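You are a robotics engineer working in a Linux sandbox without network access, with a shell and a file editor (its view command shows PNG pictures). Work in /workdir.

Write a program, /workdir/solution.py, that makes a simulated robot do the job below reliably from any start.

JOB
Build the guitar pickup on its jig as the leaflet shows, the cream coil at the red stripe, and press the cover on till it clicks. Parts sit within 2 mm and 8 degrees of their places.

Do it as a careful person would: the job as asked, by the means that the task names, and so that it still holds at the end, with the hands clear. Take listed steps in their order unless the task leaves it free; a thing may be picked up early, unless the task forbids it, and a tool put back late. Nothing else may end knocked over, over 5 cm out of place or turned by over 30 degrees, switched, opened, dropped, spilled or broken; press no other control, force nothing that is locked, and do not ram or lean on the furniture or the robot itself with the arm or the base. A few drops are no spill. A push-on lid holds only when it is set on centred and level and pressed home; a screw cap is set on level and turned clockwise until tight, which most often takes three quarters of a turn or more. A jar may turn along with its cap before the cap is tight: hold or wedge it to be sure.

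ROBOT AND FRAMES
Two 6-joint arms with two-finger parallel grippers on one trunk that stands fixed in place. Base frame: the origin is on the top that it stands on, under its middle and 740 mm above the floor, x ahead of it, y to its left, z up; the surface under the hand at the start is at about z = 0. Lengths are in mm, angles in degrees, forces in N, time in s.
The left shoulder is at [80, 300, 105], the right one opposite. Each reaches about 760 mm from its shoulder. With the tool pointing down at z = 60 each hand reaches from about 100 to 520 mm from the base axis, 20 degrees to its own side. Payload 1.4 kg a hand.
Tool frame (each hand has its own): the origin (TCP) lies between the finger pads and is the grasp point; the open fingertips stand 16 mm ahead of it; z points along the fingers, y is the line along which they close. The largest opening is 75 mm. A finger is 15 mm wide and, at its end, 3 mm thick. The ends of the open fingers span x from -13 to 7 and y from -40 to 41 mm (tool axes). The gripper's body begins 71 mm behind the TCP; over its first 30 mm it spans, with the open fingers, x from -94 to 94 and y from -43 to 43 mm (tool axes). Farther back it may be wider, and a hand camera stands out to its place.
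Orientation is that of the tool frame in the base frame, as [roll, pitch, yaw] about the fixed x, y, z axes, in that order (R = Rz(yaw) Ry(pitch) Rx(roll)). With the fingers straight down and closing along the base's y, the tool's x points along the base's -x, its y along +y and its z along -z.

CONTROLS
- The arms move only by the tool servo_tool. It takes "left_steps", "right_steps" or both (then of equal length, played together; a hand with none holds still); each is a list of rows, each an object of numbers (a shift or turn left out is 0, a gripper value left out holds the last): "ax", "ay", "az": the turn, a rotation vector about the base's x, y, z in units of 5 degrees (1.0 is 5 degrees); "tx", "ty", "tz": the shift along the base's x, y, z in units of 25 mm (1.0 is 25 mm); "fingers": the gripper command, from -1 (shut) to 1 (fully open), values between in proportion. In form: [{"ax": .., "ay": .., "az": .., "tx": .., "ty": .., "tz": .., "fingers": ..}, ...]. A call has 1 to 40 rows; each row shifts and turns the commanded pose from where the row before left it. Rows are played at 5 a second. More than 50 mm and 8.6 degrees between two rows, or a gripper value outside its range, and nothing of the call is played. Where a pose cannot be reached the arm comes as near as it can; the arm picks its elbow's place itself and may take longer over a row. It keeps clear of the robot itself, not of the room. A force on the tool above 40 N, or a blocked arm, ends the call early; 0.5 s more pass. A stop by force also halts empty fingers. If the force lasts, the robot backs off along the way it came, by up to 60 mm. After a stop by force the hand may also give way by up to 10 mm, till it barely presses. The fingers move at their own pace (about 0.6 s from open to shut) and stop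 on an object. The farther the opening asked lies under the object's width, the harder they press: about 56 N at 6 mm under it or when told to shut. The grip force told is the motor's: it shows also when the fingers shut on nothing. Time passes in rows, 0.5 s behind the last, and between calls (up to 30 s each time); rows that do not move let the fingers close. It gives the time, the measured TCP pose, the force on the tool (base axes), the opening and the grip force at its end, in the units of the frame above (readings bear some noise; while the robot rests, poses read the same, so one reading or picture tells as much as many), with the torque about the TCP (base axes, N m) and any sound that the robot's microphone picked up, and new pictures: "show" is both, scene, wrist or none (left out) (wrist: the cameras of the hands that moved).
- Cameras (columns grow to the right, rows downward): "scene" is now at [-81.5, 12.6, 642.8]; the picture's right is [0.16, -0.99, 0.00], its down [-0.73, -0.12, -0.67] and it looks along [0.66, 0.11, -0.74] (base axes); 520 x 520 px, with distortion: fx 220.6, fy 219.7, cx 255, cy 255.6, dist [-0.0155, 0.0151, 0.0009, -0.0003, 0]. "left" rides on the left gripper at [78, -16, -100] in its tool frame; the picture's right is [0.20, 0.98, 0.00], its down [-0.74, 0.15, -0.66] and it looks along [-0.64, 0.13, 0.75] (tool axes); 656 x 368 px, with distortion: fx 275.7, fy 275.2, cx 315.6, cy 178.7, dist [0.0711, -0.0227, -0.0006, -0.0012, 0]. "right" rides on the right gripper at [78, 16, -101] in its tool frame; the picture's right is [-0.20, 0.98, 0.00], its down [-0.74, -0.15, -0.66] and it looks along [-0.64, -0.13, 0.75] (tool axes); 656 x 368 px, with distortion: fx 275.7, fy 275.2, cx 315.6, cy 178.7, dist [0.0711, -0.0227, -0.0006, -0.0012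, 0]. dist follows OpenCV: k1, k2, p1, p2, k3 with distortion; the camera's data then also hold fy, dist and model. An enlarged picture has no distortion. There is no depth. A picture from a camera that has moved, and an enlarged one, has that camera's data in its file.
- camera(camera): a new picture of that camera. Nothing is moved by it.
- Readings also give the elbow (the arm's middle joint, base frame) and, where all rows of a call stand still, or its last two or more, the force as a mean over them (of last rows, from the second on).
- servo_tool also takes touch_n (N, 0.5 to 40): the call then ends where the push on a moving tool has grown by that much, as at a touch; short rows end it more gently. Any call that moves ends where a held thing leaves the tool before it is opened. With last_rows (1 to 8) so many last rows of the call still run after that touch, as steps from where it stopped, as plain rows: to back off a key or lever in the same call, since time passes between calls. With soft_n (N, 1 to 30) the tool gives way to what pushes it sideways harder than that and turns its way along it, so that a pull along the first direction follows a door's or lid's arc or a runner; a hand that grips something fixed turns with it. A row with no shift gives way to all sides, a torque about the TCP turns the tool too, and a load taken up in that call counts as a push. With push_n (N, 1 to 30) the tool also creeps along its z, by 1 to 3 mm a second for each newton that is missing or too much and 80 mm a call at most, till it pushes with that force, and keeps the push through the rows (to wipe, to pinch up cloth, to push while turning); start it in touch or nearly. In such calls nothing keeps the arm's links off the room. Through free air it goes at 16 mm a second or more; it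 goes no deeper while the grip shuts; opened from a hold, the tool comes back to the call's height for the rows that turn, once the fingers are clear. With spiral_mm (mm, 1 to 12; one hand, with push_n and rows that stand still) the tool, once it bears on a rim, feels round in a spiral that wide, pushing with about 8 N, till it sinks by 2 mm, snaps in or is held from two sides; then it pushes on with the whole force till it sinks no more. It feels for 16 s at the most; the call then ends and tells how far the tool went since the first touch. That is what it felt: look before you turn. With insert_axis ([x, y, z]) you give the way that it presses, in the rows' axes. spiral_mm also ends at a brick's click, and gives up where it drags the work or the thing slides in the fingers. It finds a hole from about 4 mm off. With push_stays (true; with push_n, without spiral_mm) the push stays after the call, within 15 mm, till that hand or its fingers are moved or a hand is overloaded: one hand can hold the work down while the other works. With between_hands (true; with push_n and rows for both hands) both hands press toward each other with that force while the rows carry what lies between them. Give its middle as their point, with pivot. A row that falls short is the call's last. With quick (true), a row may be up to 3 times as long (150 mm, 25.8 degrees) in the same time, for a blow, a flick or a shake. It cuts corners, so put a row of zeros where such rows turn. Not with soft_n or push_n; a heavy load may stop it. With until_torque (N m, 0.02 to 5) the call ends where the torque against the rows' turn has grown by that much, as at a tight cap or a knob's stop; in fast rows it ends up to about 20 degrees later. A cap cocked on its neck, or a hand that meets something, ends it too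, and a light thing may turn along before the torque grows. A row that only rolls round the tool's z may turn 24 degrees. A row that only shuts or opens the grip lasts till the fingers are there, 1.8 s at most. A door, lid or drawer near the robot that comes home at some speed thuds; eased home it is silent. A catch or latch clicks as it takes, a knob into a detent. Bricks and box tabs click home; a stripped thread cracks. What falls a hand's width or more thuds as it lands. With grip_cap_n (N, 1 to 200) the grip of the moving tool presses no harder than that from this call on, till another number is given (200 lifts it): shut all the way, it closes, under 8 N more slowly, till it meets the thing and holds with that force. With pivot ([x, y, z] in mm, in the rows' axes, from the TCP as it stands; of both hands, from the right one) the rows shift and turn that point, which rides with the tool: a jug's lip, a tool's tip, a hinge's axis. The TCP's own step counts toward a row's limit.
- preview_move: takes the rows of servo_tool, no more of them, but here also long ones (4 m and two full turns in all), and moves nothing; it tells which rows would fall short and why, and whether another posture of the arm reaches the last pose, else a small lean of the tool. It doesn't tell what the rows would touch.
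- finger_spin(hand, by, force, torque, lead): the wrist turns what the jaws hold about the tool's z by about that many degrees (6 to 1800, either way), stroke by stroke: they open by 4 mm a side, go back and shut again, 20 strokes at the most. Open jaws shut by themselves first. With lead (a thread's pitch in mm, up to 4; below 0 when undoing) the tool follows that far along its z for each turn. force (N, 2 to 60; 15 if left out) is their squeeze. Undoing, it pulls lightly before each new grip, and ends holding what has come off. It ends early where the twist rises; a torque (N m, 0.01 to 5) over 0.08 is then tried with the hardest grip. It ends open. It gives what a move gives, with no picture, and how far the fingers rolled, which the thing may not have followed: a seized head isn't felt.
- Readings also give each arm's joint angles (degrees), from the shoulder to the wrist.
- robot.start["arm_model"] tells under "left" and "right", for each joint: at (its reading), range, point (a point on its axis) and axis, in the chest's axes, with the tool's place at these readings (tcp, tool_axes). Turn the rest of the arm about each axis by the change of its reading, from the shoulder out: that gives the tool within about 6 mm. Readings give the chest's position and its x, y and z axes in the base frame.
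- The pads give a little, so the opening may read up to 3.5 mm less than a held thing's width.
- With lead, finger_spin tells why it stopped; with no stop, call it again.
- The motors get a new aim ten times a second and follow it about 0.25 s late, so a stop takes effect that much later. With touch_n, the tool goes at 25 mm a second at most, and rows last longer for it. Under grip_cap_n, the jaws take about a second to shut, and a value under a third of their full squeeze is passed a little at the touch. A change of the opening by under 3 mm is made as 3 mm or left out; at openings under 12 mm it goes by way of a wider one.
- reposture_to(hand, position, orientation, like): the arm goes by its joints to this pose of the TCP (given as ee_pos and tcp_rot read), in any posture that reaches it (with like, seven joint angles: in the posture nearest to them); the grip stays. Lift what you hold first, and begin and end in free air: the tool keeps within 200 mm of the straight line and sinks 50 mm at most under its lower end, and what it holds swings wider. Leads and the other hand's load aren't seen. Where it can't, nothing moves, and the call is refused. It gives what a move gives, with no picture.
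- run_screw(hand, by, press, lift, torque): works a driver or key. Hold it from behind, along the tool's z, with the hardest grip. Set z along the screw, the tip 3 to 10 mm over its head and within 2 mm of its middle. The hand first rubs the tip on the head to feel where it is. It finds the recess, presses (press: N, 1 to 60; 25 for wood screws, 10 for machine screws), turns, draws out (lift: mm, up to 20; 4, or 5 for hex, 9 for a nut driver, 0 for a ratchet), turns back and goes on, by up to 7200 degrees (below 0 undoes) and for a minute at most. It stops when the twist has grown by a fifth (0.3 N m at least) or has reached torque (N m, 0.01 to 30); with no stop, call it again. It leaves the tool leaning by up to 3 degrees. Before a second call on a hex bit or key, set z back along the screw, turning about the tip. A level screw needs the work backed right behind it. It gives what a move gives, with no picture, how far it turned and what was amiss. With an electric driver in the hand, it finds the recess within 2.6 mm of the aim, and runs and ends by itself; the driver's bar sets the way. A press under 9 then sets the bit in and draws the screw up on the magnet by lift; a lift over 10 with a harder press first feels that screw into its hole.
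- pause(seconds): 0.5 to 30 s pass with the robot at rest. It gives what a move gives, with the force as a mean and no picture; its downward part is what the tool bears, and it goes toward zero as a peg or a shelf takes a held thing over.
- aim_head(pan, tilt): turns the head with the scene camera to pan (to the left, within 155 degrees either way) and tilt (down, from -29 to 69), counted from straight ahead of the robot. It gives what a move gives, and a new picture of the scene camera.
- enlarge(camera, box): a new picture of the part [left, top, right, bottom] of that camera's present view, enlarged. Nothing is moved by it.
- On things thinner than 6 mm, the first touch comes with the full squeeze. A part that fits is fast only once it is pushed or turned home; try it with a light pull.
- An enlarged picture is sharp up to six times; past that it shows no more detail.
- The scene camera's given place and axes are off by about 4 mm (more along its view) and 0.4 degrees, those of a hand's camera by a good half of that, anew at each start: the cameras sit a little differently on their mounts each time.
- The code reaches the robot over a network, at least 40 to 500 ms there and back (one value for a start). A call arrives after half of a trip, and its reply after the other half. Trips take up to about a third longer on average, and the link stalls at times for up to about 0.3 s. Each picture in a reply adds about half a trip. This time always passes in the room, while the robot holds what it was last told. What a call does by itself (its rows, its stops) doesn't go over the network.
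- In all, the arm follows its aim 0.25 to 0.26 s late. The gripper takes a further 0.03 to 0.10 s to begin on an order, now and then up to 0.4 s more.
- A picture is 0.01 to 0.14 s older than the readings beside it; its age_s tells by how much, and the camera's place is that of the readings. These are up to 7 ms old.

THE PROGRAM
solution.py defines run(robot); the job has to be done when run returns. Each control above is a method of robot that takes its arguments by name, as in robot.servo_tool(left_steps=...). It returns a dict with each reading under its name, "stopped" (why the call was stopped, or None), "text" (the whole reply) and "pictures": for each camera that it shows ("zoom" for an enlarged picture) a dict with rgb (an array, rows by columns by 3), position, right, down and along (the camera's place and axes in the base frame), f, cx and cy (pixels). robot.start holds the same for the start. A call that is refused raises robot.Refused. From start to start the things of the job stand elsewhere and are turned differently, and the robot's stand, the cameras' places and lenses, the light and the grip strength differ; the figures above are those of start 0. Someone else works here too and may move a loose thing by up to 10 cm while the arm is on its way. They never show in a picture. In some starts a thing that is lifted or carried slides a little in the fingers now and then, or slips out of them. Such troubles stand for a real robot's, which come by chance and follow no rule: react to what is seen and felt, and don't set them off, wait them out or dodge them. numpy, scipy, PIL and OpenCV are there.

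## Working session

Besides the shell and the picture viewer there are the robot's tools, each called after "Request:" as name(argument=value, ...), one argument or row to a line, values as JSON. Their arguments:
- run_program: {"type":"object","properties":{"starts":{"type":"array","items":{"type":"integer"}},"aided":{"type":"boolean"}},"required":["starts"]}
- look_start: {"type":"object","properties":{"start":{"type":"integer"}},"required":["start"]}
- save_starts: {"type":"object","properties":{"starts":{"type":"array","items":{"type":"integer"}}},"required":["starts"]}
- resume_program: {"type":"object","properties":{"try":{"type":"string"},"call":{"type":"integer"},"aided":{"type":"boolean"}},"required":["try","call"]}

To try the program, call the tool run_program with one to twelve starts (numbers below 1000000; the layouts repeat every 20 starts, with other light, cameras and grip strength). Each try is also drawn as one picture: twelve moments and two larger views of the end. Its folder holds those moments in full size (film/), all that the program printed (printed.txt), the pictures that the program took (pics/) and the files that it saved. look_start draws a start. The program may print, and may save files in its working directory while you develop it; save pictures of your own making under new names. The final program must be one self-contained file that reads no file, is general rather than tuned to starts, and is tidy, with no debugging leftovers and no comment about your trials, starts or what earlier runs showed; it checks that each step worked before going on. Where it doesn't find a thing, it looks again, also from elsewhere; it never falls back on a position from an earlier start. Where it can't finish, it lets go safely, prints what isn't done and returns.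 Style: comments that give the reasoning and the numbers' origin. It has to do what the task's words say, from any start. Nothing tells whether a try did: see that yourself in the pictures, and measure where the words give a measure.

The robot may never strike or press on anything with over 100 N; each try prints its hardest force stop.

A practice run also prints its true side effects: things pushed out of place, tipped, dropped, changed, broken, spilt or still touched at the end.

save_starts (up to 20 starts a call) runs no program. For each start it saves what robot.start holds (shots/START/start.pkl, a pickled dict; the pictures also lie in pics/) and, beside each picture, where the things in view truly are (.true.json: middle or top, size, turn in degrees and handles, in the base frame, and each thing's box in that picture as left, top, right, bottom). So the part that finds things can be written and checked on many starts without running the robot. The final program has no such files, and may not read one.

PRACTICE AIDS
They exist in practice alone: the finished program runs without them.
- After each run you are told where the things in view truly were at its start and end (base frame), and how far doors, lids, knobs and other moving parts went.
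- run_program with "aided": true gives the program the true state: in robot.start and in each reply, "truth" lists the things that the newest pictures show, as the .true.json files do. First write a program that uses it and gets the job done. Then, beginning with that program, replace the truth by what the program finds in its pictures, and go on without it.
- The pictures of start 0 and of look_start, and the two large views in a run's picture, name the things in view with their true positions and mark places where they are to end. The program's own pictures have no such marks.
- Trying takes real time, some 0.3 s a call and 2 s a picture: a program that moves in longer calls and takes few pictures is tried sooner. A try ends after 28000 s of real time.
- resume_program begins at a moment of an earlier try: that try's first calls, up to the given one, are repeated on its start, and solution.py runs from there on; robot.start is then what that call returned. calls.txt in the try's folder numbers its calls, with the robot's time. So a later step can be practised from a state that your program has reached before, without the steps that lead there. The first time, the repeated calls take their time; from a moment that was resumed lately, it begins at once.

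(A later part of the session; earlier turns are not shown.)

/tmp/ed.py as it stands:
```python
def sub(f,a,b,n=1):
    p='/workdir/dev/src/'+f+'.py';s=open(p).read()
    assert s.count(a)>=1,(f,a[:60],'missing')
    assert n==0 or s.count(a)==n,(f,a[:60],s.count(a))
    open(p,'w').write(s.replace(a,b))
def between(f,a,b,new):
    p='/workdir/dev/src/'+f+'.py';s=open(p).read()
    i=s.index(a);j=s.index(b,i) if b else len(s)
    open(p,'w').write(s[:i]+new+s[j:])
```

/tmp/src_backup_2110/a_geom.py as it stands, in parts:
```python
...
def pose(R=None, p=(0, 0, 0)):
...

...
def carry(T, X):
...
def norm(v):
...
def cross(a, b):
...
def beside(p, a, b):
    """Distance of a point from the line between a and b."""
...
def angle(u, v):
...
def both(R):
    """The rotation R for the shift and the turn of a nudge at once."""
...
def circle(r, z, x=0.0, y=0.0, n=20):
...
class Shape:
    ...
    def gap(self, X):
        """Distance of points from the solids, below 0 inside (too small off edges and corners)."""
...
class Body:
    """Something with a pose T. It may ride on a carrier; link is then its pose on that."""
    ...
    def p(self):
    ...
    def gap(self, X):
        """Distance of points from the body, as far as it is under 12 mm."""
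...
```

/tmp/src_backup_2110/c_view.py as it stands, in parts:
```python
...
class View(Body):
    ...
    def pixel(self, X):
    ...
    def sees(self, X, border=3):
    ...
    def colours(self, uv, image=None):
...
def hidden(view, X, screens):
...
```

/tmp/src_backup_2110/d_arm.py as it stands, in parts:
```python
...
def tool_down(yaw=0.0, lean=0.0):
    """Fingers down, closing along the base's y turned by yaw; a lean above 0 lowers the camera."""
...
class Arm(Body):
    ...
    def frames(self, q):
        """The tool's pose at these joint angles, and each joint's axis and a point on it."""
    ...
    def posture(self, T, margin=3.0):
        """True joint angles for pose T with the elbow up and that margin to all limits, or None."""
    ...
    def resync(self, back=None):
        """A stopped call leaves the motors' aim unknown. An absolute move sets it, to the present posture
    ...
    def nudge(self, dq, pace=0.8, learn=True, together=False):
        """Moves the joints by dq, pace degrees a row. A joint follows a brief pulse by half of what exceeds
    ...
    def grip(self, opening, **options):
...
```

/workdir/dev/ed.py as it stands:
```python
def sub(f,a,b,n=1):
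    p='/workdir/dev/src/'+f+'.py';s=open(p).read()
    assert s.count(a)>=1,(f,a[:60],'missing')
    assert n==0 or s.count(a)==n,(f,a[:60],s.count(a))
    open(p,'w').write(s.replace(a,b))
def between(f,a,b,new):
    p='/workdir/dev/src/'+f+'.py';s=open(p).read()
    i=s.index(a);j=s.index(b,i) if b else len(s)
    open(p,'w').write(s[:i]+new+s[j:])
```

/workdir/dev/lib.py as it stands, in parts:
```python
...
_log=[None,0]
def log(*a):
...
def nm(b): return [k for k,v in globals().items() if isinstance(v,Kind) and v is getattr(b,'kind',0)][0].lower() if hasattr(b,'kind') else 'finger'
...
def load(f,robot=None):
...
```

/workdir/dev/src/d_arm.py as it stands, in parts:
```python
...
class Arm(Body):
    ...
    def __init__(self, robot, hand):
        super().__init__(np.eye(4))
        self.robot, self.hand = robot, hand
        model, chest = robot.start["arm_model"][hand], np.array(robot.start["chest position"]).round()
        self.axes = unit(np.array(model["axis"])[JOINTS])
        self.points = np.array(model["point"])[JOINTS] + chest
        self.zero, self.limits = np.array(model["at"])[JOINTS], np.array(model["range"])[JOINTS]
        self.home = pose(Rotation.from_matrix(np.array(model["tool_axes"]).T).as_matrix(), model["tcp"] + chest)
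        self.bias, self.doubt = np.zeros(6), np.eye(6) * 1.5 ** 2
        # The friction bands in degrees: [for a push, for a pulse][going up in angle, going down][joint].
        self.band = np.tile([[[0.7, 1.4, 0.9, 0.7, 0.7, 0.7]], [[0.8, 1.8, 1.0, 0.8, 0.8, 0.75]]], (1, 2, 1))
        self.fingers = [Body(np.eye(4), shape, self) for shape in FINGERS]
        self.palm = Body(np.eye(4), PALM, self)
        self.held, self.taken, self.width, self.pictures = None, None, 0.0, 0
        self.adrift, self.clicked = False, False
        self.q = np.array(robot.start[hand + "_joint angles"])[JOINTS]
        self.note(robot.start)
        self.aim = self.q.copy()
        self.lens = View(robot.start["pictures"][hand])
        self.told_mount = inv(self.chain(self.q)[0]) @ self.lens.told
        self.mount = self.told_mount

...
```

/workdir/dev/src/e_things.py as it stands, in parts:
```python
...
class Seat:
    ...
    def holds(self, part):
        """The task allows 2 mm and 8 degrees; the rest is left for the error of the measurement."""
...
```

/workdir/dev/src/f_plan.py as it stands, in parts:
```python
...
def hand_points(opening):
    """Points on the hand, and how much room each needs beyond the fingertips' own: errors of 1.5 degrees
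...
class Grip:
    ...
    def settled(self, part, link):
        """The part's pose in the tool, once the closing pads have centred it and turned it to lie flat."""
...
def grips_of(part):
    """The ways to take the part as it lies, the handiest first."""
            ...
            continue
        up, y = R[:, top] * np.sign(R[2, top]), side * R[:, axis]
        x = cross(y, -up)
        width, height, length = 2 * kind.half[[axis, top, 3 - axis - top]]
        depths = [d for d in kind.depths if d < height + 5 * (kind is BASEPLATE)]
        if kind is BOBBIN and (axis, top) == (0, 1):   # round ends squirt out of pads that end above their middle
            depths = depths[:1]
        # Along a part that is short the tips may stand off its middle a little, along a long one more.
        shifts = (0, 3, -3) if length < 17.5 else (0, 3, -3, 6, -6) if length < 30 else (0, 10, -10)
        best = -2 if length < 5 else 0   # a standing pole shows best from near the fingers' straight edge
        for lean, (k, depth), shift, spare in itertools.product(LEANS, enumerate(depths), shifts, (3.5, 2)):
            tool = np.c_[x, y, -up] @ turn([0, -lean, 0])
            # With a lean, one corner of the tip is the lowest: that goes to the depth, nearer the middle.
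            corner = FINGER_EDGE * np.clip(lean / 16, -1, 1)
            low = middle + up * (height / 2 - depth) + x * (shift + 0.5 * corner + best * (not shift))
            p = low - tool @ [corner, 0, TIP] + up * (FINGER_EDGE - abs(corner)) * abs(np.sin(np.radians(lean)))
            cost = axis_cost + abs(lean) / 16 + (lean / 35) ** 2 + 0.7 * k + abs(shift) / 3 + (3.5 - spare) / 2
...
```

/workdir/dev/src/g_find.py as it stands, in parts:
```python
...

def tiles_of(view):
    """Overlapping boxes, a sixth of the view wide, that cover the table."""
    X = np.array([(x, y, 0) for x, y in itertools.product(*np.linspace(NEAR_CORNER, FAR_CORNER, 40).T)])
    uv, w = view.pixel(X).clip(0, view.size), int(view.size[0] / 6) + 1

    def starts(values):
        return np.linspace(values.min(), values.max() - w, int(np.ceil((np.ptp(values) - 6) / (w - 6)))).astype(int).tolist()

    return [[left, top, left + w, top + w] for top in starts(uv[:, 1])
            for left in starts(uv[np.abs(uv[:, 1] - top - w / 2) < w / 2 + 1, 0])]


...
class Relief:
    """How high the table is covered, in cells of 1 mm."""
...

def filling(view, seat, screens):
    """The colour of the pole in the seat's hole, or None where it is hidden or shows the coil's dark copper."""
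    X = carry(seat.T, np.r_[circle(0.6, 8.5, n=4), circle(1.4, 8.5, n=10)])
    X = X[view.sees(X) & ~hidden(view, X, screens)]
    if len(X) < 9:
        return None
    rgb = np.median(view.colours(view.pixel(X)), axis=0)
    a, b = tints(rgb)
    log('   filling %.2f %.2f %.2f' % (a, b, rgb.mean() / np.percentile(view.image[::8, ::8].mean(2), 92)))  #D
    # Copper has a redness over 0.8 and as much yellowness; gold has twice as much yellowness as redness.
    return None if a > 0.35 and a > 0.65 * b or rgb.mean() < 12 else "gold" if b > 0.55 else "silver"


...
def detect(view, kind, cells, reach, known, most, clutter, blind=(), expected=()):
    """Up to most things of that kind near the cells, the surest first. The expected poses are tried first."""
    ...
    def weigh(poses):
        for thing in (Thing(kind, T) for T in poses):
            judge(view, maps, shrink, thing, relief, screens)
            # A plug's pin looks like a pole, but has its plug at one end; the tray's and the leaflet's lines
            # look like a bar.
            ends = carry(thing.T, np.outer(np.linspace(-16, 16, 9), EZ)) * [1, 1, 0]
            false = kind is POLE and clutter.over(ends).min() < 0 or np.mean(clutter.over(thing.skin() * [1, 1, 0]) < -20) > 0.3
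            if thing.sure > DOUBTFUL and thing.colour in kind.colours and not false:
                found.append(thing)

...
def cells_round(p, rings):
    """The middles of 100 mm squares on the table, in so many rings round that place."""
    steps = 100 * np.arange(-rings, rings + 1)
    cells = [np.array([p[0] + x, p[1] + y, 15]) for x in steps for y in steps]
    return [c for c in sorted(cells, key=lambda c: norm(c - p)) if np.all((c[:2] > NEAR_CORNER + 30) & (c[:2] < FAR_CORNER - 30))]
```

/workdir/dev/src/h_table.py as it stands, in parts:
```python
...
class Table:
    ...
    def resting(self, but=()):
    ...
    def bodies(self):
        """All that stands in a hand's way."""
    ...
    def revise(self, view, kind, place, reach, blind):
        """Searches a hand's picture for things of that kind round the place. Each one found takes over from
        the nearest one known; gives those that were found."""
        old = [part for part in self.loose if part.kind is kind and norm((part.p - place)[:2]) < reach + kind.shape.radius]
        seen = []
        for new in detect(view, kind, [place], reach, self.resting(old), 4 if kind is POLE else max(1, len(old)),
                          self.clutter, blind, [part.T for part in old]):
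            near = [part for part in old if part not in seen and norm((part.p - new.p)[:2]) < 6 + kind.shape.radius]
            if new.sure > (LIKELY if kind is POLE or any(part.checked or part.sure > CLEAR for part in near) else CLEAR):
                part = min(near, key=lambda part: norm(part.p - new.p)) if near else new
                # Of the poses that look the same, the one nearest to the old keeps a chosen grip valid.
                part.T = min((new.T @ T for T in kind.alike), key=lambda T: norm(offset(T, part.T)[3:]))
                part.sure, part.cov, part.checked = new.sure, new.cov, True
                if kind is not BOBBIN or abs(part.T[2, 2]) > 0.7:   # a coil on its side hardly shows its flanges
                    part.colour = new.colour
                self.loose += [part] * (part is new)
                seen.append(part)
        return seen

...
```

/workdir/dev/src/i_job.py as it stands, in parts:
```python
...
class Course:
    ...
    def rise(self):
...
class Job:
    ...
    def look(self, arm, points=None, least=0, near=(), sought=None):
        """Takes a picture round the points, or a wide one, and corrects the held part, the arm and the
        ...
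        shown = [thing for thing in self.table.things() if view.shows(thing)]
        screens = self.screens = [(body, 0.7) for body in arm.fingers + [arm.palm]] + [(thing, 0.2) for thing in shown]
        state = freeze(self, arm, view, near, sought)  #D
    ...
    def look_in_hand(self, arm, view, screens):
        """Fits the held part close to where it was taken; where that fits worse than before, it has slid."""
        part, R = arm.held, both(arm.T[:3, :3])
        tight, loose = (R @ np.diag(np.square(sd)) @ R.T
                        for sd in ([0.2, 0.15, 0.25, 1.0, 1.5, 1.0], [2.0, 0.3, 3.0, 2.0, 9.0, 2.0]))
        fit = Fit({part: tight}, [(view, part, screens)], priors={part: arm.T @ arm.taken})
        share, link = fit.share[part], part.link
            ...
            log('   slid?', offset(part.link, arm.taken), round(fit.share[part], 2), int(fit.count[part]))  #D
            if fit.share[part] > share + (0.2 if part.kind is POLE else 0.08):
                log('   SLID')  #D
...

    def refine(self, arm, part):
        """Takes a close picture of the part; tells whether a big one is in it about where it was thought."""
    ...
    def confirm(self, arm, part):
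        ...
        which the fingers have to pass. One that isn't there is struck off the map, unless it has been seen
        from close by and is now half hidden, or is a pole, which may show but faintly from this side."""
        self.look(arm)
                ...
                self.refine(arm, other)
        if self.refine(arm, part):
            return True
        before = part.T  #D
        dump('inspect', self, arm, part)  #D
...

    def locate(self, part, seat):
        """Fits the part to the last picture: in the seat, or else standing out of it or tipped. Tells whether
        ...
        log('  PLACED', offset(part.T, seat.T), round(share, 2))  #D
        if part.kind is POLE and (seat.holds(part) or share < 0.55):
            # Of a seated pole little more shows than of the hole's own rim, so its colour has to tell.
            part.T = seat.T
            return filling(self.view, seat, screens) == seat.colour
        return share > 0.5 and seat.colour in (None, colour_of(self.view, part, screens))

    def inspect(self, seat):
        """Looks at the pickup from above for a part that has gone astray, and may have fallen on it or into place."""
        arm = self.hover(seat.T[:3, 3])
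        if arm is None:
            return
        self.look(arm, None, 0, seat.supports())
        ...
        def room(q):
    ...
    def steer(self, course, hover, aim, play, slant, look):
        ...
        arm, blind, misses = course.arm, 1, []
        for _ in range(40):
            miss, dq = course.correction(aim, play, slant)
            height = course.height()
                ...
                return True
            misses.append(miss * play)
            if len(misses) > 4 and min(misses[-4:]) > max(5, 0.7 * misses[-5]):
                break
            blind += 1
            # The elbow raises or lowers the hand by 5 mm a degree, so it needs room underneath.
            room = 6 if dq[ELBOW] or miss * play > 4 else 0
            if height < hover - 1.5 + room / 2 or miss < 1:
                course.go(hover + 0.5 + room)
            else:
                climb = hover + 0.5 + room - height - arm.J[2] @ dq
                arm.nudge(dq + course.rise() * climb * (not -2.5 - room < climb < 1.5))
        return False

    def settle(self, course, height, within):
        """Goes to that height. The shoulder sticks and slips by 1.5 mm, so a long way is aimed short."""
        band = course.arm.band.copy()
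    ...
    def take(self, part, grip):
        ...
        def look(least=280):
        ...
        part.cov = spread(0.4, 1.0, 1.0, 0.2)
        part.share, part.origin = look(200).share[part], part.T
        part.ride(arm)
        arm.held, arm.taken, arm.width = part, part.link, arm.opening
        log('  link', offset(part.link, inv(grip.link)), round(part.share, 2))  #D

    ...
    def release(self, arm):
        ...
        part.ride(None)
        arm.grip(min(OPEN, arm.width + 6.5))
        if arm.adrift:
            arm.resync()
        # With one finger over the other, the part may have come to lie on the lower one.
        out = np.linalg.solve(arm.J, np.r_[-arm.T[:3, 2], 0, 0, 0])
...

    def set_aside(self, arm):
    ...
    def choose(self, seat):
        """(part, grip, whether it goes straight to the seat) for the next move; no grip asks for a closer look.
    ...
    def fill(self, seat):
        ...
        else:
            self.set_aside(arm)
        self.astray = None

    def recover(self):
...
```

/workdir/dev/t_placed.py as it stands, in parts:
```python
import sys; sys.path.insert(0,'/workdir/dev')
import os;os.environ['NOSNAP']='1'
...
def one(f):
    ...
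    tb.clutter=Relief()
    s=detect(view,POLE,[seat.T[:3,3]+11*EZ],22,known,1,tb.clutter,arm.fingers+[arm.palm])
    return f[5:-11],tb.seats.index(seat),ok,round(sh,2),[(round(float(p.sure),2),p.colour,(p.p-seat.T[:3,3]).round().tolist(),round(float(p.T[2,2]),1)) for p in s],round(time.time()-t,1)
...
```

```bash
cd /workdir; python3 - <<'E'
import sys; sys.path.insert(0,'/workdir/dev')
from ed import *
# 1 steer gives up only after corrections that were tried
sub('i_job',"""            misses.append(miss * play)
            if len(misses) > 4 and min(misses[-4:]) > max(5, 0.7 * misses[-5]):
                break
            blind += 1
""","""            blind += 1
""")
sub('i_job',"""                course.go(hover + 0.5 + room)
            else:
                climb = hover + 0.5 + room - height - arm.J[2] @ dq
                arm.nudge(dq + course.rise() * climb * (not -2.5 - room < climb < 1.5))
""","""                course.go(hover + 0.5 + room)
                continue
            misses.append(miss * play)
            if len(misses) > 4 and min(misses[-4:]) > max(5, 0.7 * misses[-5]):
                break
            climb = hover + 0.5 + room - height - arm.J[2] @ dq
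            arm.nudge(dq + course.rise() * climb * (not -2.5 - room < climb < 1.5))
""")
sub('i_job',"for _ in range(40):\n            miss, dq","for _ in range(60):\n            miss, dq")
# 2
sub('i_job',"""        arm.grip(min(OPEN, arm.width + 6.5))
        if arm.adrift:
            arm.resync()
""","""        if arm.adrift:   # after a press, the hand would shoot down as it opens
            arm.resync()
        arm.grip(min(OPEN, arm.width + 6.5))
""")
# 3
sub('i_job',"""        if self.refine(arm, part):
            return True
        before""","""        # A leaning hand looks along a lying pole, and could take it for one that stands.
        if self.refine(arm, part) or part.kind is POLE and part.checked and angle(arm.T[:3, 2], -EZ) > 20:
            return True
        before""")
sub('i_job',", or is a pole, which may show but faintly from this side.",", or is a pole, which may show but faintly.")
# 4
between('h_table',"            if new.sure > (LIKELY if","                part = min(near",'''            # Two sightings at one place vouch for each other.
            vouched = any(part.sure > 0.5 and (kind is not POLE or norm(part.p - new.p) < 4) for part in near)
            if new.sure > ((LIKELY, DOUBTFUL) if kind is POLE else (CLEAR, LIKELY))[vouched]:
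''')
sub('h_table',"part.sure, part.cov, part.checked = new.sure, new.cov, True","part.sure, part.cov, part.checked = max(new.sure, LIKELY + 0.01), new.cov, True")
sub('g_find',"if thing.sure > DOUBTFUL and thing.colour in kind.colours and not false:","if thing.sure > DOUBTFUL and thing.colour in kind.colours and on_table(thing.p) and not false:")
sub('g_find',"if np.all((c[:2] > NEAR_CORNER + 30) & (c[:2] < FAR_CORNER - 30))]","if on_table(c)]")
sub('g_find',"def tiles_of(view):",'''def on_table(p):
    """Whether the place is so far within the mapped table that the clutter round it is known."""
    return np.all((p[:2] > NEAR_CORNER + 25) & (p[:2] < FAR_CORNER - 25))


def tiles_of(view):''')
# 5
sub('f_plan',"(0, 3, -3, 6, -6) if length < 30","(0, 3, -3, 6, -6, 9, -9) if length < 30")
# 6
sub('i_job',"""        part.share, part.origin = look(200).share[part], part.T
""","""        part.share, part.origin = look(200).share[part], part.T
        if part.share < 0.6:   # a faint part doesn't keep the fit from drifting off the fingers' middle
            part.T = arm.T @ grip.settled(part, inv(arm.T) @ part.T)
""")
# 7
between('i_job',"        part, R = arm.held, both(arm.T[:3, :3])","        fit = Fit({part: tight}",'''        part, R, y = arm.held, both(arm.T[:3, :3]), arm.T[:3, 1]
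        tight = R @ np.diag(np.square([0.2, 0.15, 0.25, 1.0, 1.5, 1.0])) @ R.T
        # It may sink between the pads by some millimetres, or swivel on them by some degrees.
        sinks = 2.5 * np.r_[EZ - y[2] * y, 0, 0, 0]
        swivels = 8 * np.r_[np.radians(cross(y, part.p - carry(arm.T, (TIP - 3) * EZ))), y]
        loose = 3 * tight + np.outer(sinks, sinks) + np.outer(swivels, swivels)
''')
sub('i_job',"if fit.share[part] > share + (0.2 if part.kind is POLE else 0.08):","if fit.share[part] > (max(share + 0.2, 0.6) if part.kind is POLE else share + 0.08):")
# 8
between('i_job',"        if part.kind is POLE and (seat.holds(part) or share < 0.55):","        return share > 0.5 and seat.colour in",'''        if part.kind is POLE and (seat.holds(part) or share < 0.55):
            # Of a seated pole little more shows than of the hole's own rim, so the colours have to tell.
            part.T = seat.T
            if not covered(self.view, seat, screens):
                return filling(self.view, seat, screens) == seat.colour
            fallen = detect(self.view, POLE, [part.p + 11 * EZ], 22, self.table.resting([part]), 1, self.table.clutter,
                            self.view.carrier.hand_parts())
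            log('  COVERED', [(p.p - part.p, p.T[2, 2], p.sure, p.colour) for p in fallen])  #D
            part.T = (fallen + [part])[0].T
            return bool(fallen) and not seat.holds(part)
''')
sub('g_find',"def filling(view, seat, screens):",'''def covered(view, seat, screens):
    """Whether something lies or stands at the seat's hole. The bare flange round it is of one colour within 0.3."""
    coil = seat.parent.part
    L = circle(5.3, 5.52, seat.link[0, 3], n=24)
    X = carry(coil.T, L[norm(np.abs(L[:, :2]) - [20, 0]) > 2.2])   # but for the pins' holes
    X = X[view.sees(X) & ~hidden(view, X, [screen for screen in screens if screen[0].carrier])]
    c = np.log(view.colours(view.pixel(X)) + 15) if len(X) else np.zeros((1, 3))
    return (np.abs(c - np.median(c, axis=0)).max(1) > 0.4).sum() > 1


def filling(view, seat, screens):''')
sub('d_arm',"""        self.palm = Body(np.eye(4), PALM, self)
""","""        self.blind = self.fingers + [Body(np.eye(4), PALM, self)]   # what of the hand is in its camera's way
""")
sub('i_job',"arm.fingers + [arm.palm]","arm.blind",0)
sub('i_job',"self.view.carrier.hand_parts()","self.view.carrier.blind")
# 9
sub('i_job',"                self.set_aside(arm)\n                self.astray = None\n","                self.set_aside(arm)\n")
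E
cat >> dev/lib.py <<'E'
def _aset(s,d):
    s.__dict__.update(d)
    if 'palm' in d: s.blind=d['fingers']+[d['palm']]
Arm.__setstate__=_aset
E
sed -i 's/arm.fingers+\[arm.palm\]/arm.blind/' dev/t_placed.py; grep -n "palm" dev/src/*.py; python3 /tmp/p17.py | tail -9; cat > /tmp/t.py <<'E'
import sys; sys.path.insert(0,'/workdir/dev')
import os;os.environ['NOSNAP']='1'
from lib import *
import lib
lib._log[0]=sys.stdout
for f in ['031_start16/o/273','032_start19/o/284','032_start2/o/273','032_start2/o/184']:
    job,arm,part,seat=load('runs/%s_placed.pkl'%f);job.table.clutter=Relief()
    lib._log[0]=open('/tmp/l','w');r=job.locate(part,seat);print(f,r,part.p-seat.T[:3,3],[l for l in open('/tmp/l') if 'COV' in l])
for f in sorted(glob.glob('runs/032_start10/o/*inspect.pkl')):
    job,arm,part=load(f)
    if norm(part.p[:2]-[390,-429])<8:
        s=part.sure;print(f,s,[(p.sure,p.p) for p in detect(job.view,POLE,[part.p],25,job.table.resting([part]),4,job.table.clutter,arm.blind,[part.T])])
job=load('runs/032_start17/s17_1.pkl');t=time.time();part,g,d=job.choose(job.table.seats[17]);print(g.cost,g.lenience,d,part.T@g.link,g.arm.room(g.arm.posture(part.T@g.link)),time.time()-t)
E
python3 /tmp/t.py
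```

```text
-2.1 -2.1 -4.1 4.2 18.0 [1.   0.01 0.  ] [ 0.   -0.28 -0.96] [-32. -35. 152.  54. 103.  56.]
-2.1 -2.1 -4.1 5.0 18.0 [1.   0.01 0.  ] [ 0.   -0.28 -0.96] [-32. -35. 152.  54. 103.  56.]
-2.1 -2.1 -9.4 3.2 4.8 [-0.01  1.   -0.  ] [-0.28 -0.   -0.96] [-20.  -3. 138.  60.  95. -19.]
-2.1 -2.1 -9.4 4.0 4.8 [-0.01  1.   -0.  ] [-0.28 -0.   -0.96] [-20.  -3. 138.  60.  95. -19.]
-2.2 -2.0 -10.8 4.2 4.8 [-0.01  1.   -0.  ] [-0.28 -0.   -0.96] [-20.  -3. 139.  60.  96. -20.]
-2.2 -2.0 -10.8 5.0 4.8 [-0.01  1.   -0.  ] [-0.28 -0.   -0.96] [-20.  -3. 139.  60.  96. -20.]
-2.3 -2.3 -7.8 2.2 4.8 [-0.01  1.   -0.  ] [-0.28 -0.   -0.96] [-19.  -2. 138.  60.  95. -19.]
-2.3 -2.3 -1.9 5.7 4.8 [-0.01  1.   -0.  ] [-0.41 -0.   -0.91] [-18.   5. 134.  63.  97. -17.]
338 480
031_start16/o/273 True [ 3.98 -3.59 16.99] ["  COVERED [(array([ 3.98, -3.59, 16.99]), np.float64(0.9999997097974365), np.float64(0.4974031708216815), 'silver')]\n"]
032_start19/o/284 False [0. 0. 0.] ['  COVERED []\n']
032_start2/o/273 False [0. 0. 0.] ['  COVERED []\n']
032_start2/o/184 True [ 6.06 -0.06 10.46] ["  COVERED [(array([ 6.06, -0.06, 10.46]), np.float64(0.0006003661921007454), np.float64(0.4712984470969574), 'silver')]\n"]
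runs/032_start10/o/197_inspect.pkl 0.5605645394414971 [(np.float64(0.4004197983900601), array([ 387.69, -429.8 ,    8.99]))]
runs/032_start10/o/276_inspect.pkl 0.5408707350532346 [(np.float64(0.48096868376099355), array([ 389.81, -429.64,    8.99]))]Traceback (most recent call last):
  File "/tmp/t.py", line 13, in <module>
    job=load('runs/032_start17/s17_1.pkl');t=time.time();part,g,d=job.choose(job.table.seats[17]);print(g.cost,g.lenience,d,part.T@g.link,g.arm.room(g.arm.posture(part.T@g.link)),time.time()-t)
                                                                  ~~~~~~~~~~^^^^^^^^^^^^^^^^^^^^^
  File "/workdir/dev/src/i_job.py", line 544, in choose
    raise Trouble("no grip takes the " + seat.name)
lib.Trouble: no grip takes the gold pole
```

```bash
cd /workdir; cat > /tmp/p17.py <<'E'
import sys; sys.path.insert(0,'/workdir/dev')
import os;os.environ['NOSNAP']='1'
from lib import *
import lib
lib._log[0]=open('/dev/null','w')
job=load('runs/032_start17/s17_1.pkl');tb=job.table
part=[p for p in tb.loose if p.kind is POLE][0]
arm=job.arms[1];out=[]
for g in grips_of(part):
    T=part.T@g.link;X,need=hand_points(g.opening);G=np.array([b.gap(carry(T,X))-need for b in tb.bodies()]);k,i=np.unravel_index(G.argmin(),G.shape);c=G.min();q=arm.posture(T)
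    if q is not None and g.width<10 and arm.room(q)>-9: out.append((c,arm.room(q),g.cost,nm(tb.bodies()[k]),X[i].round(1),carry(T,X[i]).round(1),T[:3,3].round(1),T[:3,2].round(2),q.round()))
for o in sorted(out,key=lambda o:-o[0])[:10]: print(*[np.round(x,1) if isinstance(x,float) else x for x in o])
E
python3 /tmp/p17.py; grep -n "def gap" -A12 dev/src/a_geom.py
```

```text
-2.3 -7.8 2.2 pole_board [-14.7   6.3   6. ] [ 178.  -362.8    7.6] [ 165.6 -369.2   17.5] [-0.28 -0.   -0.96] [-19.  -2. 138.  60.  95. -19.]
-2.3 -1.9 5.7 pole_board [-18.4   4.8   2. ] [ 177.9 -364.3    8.1] [ 161.9 -369.3   17.4] [-0.41 -0.   -0.91] [-18.   5. 134.  63.  97. -17.]
-2.3 -7.8 3.0 pole_board [-14.7   4.8   6. ] [ 178.  -364.3    7.6] [ 165.6 -369.2   17.5] [-0.28 -0.   -0.96] [-19.  -2. 138.  60.  95. -19.]
-2.6 -1.9 5.0 pole_board [-30.3  14.  -11. ] [ 194.  -355.    15.1] [ 161.9 -369.3   17.4] [-0.41 -0.   -0.91] [-18.   5. 134.  63.  97. -17.]
-4.5 1.4 3.0 pole_board [-18.4   6.3   2. ] [ 183.9 -362.8    8.1] [ 167.9 -369.2   17.4] [-0.41 -0.   -0.91] [-18.   7. 133.  63.  97. -17.]
-4.5 1.4 3.7 pole_board [-18.4   4.8   2. ] [ 183.9 -364.3    8.1] [ 167.9 -369.2   17.4] [-0.41 -0.   -0.91] [-18.   7. 133.  63.  97. -17.]
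-4.5 -0.3 4.0 pole_board [-18.4   6.3   2. ] [ 180.9 -362.8    8.1] [ 164.9 -369.2   17.4] [-0.41 -0.   -0.91] [-18.   6. 134.  63.  97. -17.]
-4.5 -0.3 4.7 pole_board [-18.4   4.8   2. ] [ 180.9 -364.3    8.1] [ 164.9 -369.2   17.4] [-0.41 -0.   -0.91] [-18.   6. 134.  63.  97. -17.]
-4.6 4.6 6.4 pole_board [-38.6  15.9 -20. ] [ 207.  -353.    15.2] [ 163.7 -369.2   17.2] [-0.5  -0.   -0.87] [-17.  12. 131.  66.  99. -15.]
-4.6 4.6 5.6 pole_board [-38.6  17.4 -20. ] [ 207.  -351.5   15.2] [ 163.7 -369.2   17.2] [-0.5  -0.   -0.87] [-17.  12. 131.  66.  99. -15.]
175:    def gap(self, X):
176-        """Distance of points from the solids, below 0 inside (too small off edges and corners)."""
177-        return np.min([(X @ A.T - b).max(1) for A, b, _ in self.solids], axis=0)
178-
179-    def hides(self, eye, X, margin):
180-        """Which points lie behind a solid, as seen from the eye; the solids are grown by margin."""
181-        D = X - eye
182-        hidden = np.zeros(len(X), bool)
183-        middles = self.balls[:, :3] - eye
184-        grazed = norm(middles) ** 2 - (unit(D) @ middles.T) ** 2 < (self.balls[:, 3] + 2 + margin) ** 2
185-        for k in np.flatnonzero(grazed.any(0)):
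186-            A, b, near = *self.solids[k][:2], grazed[:, k] & ~hidden
187-            rate = D[near] @ A.T
--
220:    def gap(self, X):
221-        """Distance of points from the body, as far as it is under 12 mm."""
222-        gap, near = np.full(len(X), 99.0), np.flatnonzero(norm(X - self.p) < self.shape.radius + 12)
223-        if len(near):
224-            gap[near] = self.shape.gap(carry(inv(self.T), X[near]))
225-        return gap
226-
227-    def skin(self):
228-        """Some hundred points on the body's edges and on its solids' upper and lower faces."""
229-        E = self.shape.edges
230-        faces = [V + (V.mean(0) - V) * [k, k, 0] for _, _, V in self.shape.solids[:2] for k in (0.5, 1)]
231-        return carry(self.T, np.vstack([E[::len(E) // 250 + 1, :3]] + faces))
```

```bash
cd /workdir; cat > /tmp/t.py <<'E'
import sys; sys.path.insert(0,'/workdir/dev')
import os;os.environ['NOSNAP']='1'
from lib import *
import lib
lib._log[0]=open('/dev/null','w')
job=load('runs/032_start17/s17_1.pkl');tb=job.table;self=arm=job.arms[1];print(arm.bias,arm.limits.tolist())
def terms(q):
        T, _, points = self.frames(q - self.bias)
        upper, column = points[[SHOULDER, ELBOW]], points[BASE] * [1, 1, 0] + np.outer((0, 70), EZ)
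        body, nose, camera, tcp = carry(T, [(-44, 0, -50), (-44, 0, 0), (78, self.mount[1, 3], -160), (0, 0, 0)])
        return np.array([beside(body, *upper) - 115, beside(nose, *upper) - 92, beside(camera, *upper) - 77,beside(body, *column) - 146, beside(tcp, *column) - 96]).round()
for yaw in (0,-20,-35,20,35):
  for d in (0,15,28):
    for lean in (0,-8,8):
        T=pose(tool_down(yaw,lean),[158,-369-d,17]);q=arm.posture(T)
        print(yaw,d,lean,None if q is None else (q.round(),terms(q)),end=' | ') if lean!=8 or yaw==0 else 0
    print()
E
python3 /tmp/t.py | sed 's/array//g; s/  */ /g'
```

```text
[ 2.24 2.11 -1.54 0.45 -0.37 -0.87] [[-148.0, 173.0], [-88.0, 118.0], [2.0, 175.0], [-88.0, 88.0], [2.0, 178.0], [-118.0, 118.0]]
0 0 0 (([-26., -21., 147., 54., 90., -26.]), ([ 24., 69., -24., 7., 20.])) | 0 0 -8 (([-23., -12., 143., 57., 93., -23.]), ([ 31., 72., -19., 13., 20.])) | 0 0 8 (([-30., -30., 151., 53., 86., -30.]), ([ 17., 66., -26., 1., 20.])) | 
0 15 0 (([-31., -19., 146., 54., 90., -31.]), ([ 31., 75., -12., 14., 29.])) | 0 15 -8 (([-27., -11., 142., 56., 94., -27.]), ([37., 77., -9., 20., 29.])) | 0 15 8 (([-35., -28., 149., 52., 85., -35.]), ([ 24., 72., -13., 8., 29.])) | 
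0 28 0 (([-34., -18., 145., 53., 90., -34.]), ([37., 81., -2., 21., 38.])) | 0 28 -8 (([-30., -10., 141., 56., 94., -30.]), ([44., 83., 1., 26., 38.])) | 0 28 8 (([-39., -25., 148., 51., 85., -39.]), ([30., 78., -2., 15., 38.])) | 
-20 0 0 (([-31., -20., 146., 54., 90., -11.]), ([ 28., 73., -39., 12., 20.])) | -20 0 -8 (([-30., -11., 142., 57., 91., -10.]), ([ 36., 75., -26., 18., 20.])) | 
-20 15 0 (([-35., -18., 145., 53., 90., -15.]), ([ 36., 80., -31., 20., 29.])) | -20 15 -8 (([-34., -9., 140., 56., 92., -13.]), ([ 44., 82., -19., 26., 29.])) | 
-20 28 0 (([-39., -16., 143., 52., 90., -19.]), ([ 44., 86., -23., 28., 38.])) | -20 28 -8 (([-37., -7., 139., 56., 92., -17.]), ([ 51., 89., -12., 34., 38.])) | 
-35 0 0 (([-35., -20., 146., 54., 90., -0.]), ([ 30., 74., -32., 13., 20.])) | -35 0 -8 (([-35., -10., 141., 57., 90., -0.]), ([ 37., 76., -19., 19., 20.])) | 
-35 15 0 (([-39., -17., 144., 53., 90., -4.]), ([ 38., 81., -31., 22., 29.])) | -35 15 -8 (([-39., -8., 140., 56., 91., -4.]), ([ 46., 84., -16., 28., 29.])) | 
-35 28 0 (([-42., -15., 143., 52., 90., -7.]), ([ 46., 89., -26., 31., 38.])) | -35 28 -8 (([-42., -6., 138., 56., 91., -6.]), ([ 54., 91., -12., 37., 38.])) | 
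20 0 0 (([-21., -24., 148., 56., 90., -41.]), ([16., 62., 3., -1., 20.])) | 20 0 -8 (([-16., -16., 145., 57., 95., -36.]), ([22., 65., -1., 4., 20.])) | 
20 15 0 (([-26., -22., 147., 55., 90., -46.]), ([22., 67., 16., 5., 29.])) | 20 15 -8 (([-21., -15., 145., 56., 95., -41.]), ([28., 70., 11., 9., 29.])) | 
20 28 0 (([-30., -20., 146., 54., 90., -50.]), ([27., 72., 27., 11., 38.])) | 20 28 -8 (([-25., -13., 144., 55., 96., -44.]), ([33., 75., 22., 15., 38.])) | 
35 0 0 (([-18., -26., 150., 57., 90., -53.]), ([ 8., 56., 24., -9., 20.])) | 35 0 -8 (([-11., -19., 148., 57., 96., -46.]), ([14., 59., 16., -6., 20.])) | 
35 15 0 (([-24., -25., 149., 56., 90., -59.]), ([13., 60., 38., -4., 29.])) | 35 15 -8 (([-17., -18., 147., 56., 96., -51.]), ([18., 63., 29., -1., 29.])) | 
35 28 0 (([-28., -23., 148., 55., 90., -63.]), ([18., 65., 49., 1., 38.])) | 35 28 -8 (([-21., -17., 146., 55., 97., -56.]), ([23., 68., 40., 4., 38.])) | 
```

```bash
cd /workdir; ls; ls dev dev/src; wc -l dev/src/*; cat dev/dev_solution.py; cat dev/build.py
```

```text
dev
ev.sh
lg.sh
log.txt
ov.py
ov2.py
pics
runs
shots
solution.py
start0
tile.py
tp.sh
dev:
__pycache__
an1.py
an2.py
build.py
dev_solution.py
ed.py
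f1.py
head.txt
k0.py
kin0.py
lib.py
m0.py
old_view.py
p_poles.py
par.py
plot.py
show.py
src
t_bias.py
t_bias2.py
t_bias3.py
t_coil.py
t_col.py
t_crop.py
t_find.py
t_loc.py
t_map.py
t_odd.py
t_odd2.py
t_placed.py
t_plan.py
t_pole.py
t_resurvey.py
t_self.py
t_self2.py
t_v.py

dev/src:
a_geom.py
b_parts.py
c_view.py
d_arm.py
e_things.py
f_plan.py
g_find.py
h_table.py
i_job.py
j_run.py
   231 dev/src/a_geom.py
   122 dev/src/b_parts.py
   360 dev/src/c_view.py
   252 dev/src/d_arm.py
   121 dev/src/e_things.py
   153 dev/src/f_plan.py
   375 dev/src/g_find.py
   147 dev/src/h_table.py
   622 dev/src/i_job.py
    11 dev/src/j_run.py
  2394 total
import sys, signal; sys.path.insert(0,'/workdir/dev')
import lib
def run(robot):
    def bark(*a): raise lib.Watchdog('ALARM')
    try: signal.signal(signal.SIGALRM, bark); signal.alarm(lib.LIMIT+120)
    except Exception as e: lib.log('no alarm', e)
    try: lib.run(robot)
    except lib.Watchdog as w:
        import traceback; lib.log('WATCHDOG', w, traceback.format_exc()[-900:])
    except Exception:
        import traceback; lib.log('CRASH', traceback.format_exc()); raise
import glob,re,sys
out=[open('/workdir/dev/head.txt').read().rstrip()]
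for f in sorted(glob.glob('/workdir/dev/src/*.py')):
    out.append('\n'.join(l for l in open(f).read().rstrip().split('\n') if not l.endswith('#D')))
s=out[0]+'\n'+'\n\n\n'.join(out[1:])+'\n'
assert not re.search(r'\b(log|snap|dump|save|freeze)\(',s.replace('np.log(','')),re.findall(r'.*\b(?:log|snap|dump|save|freeze)\(.*',s)
compile(s,'solution.py','exec')
open(sys.argv[1] if len(sys.argv)>1 else '/workdir/solution.py','w').write(s);print(s.count('\n'),'lines')
```

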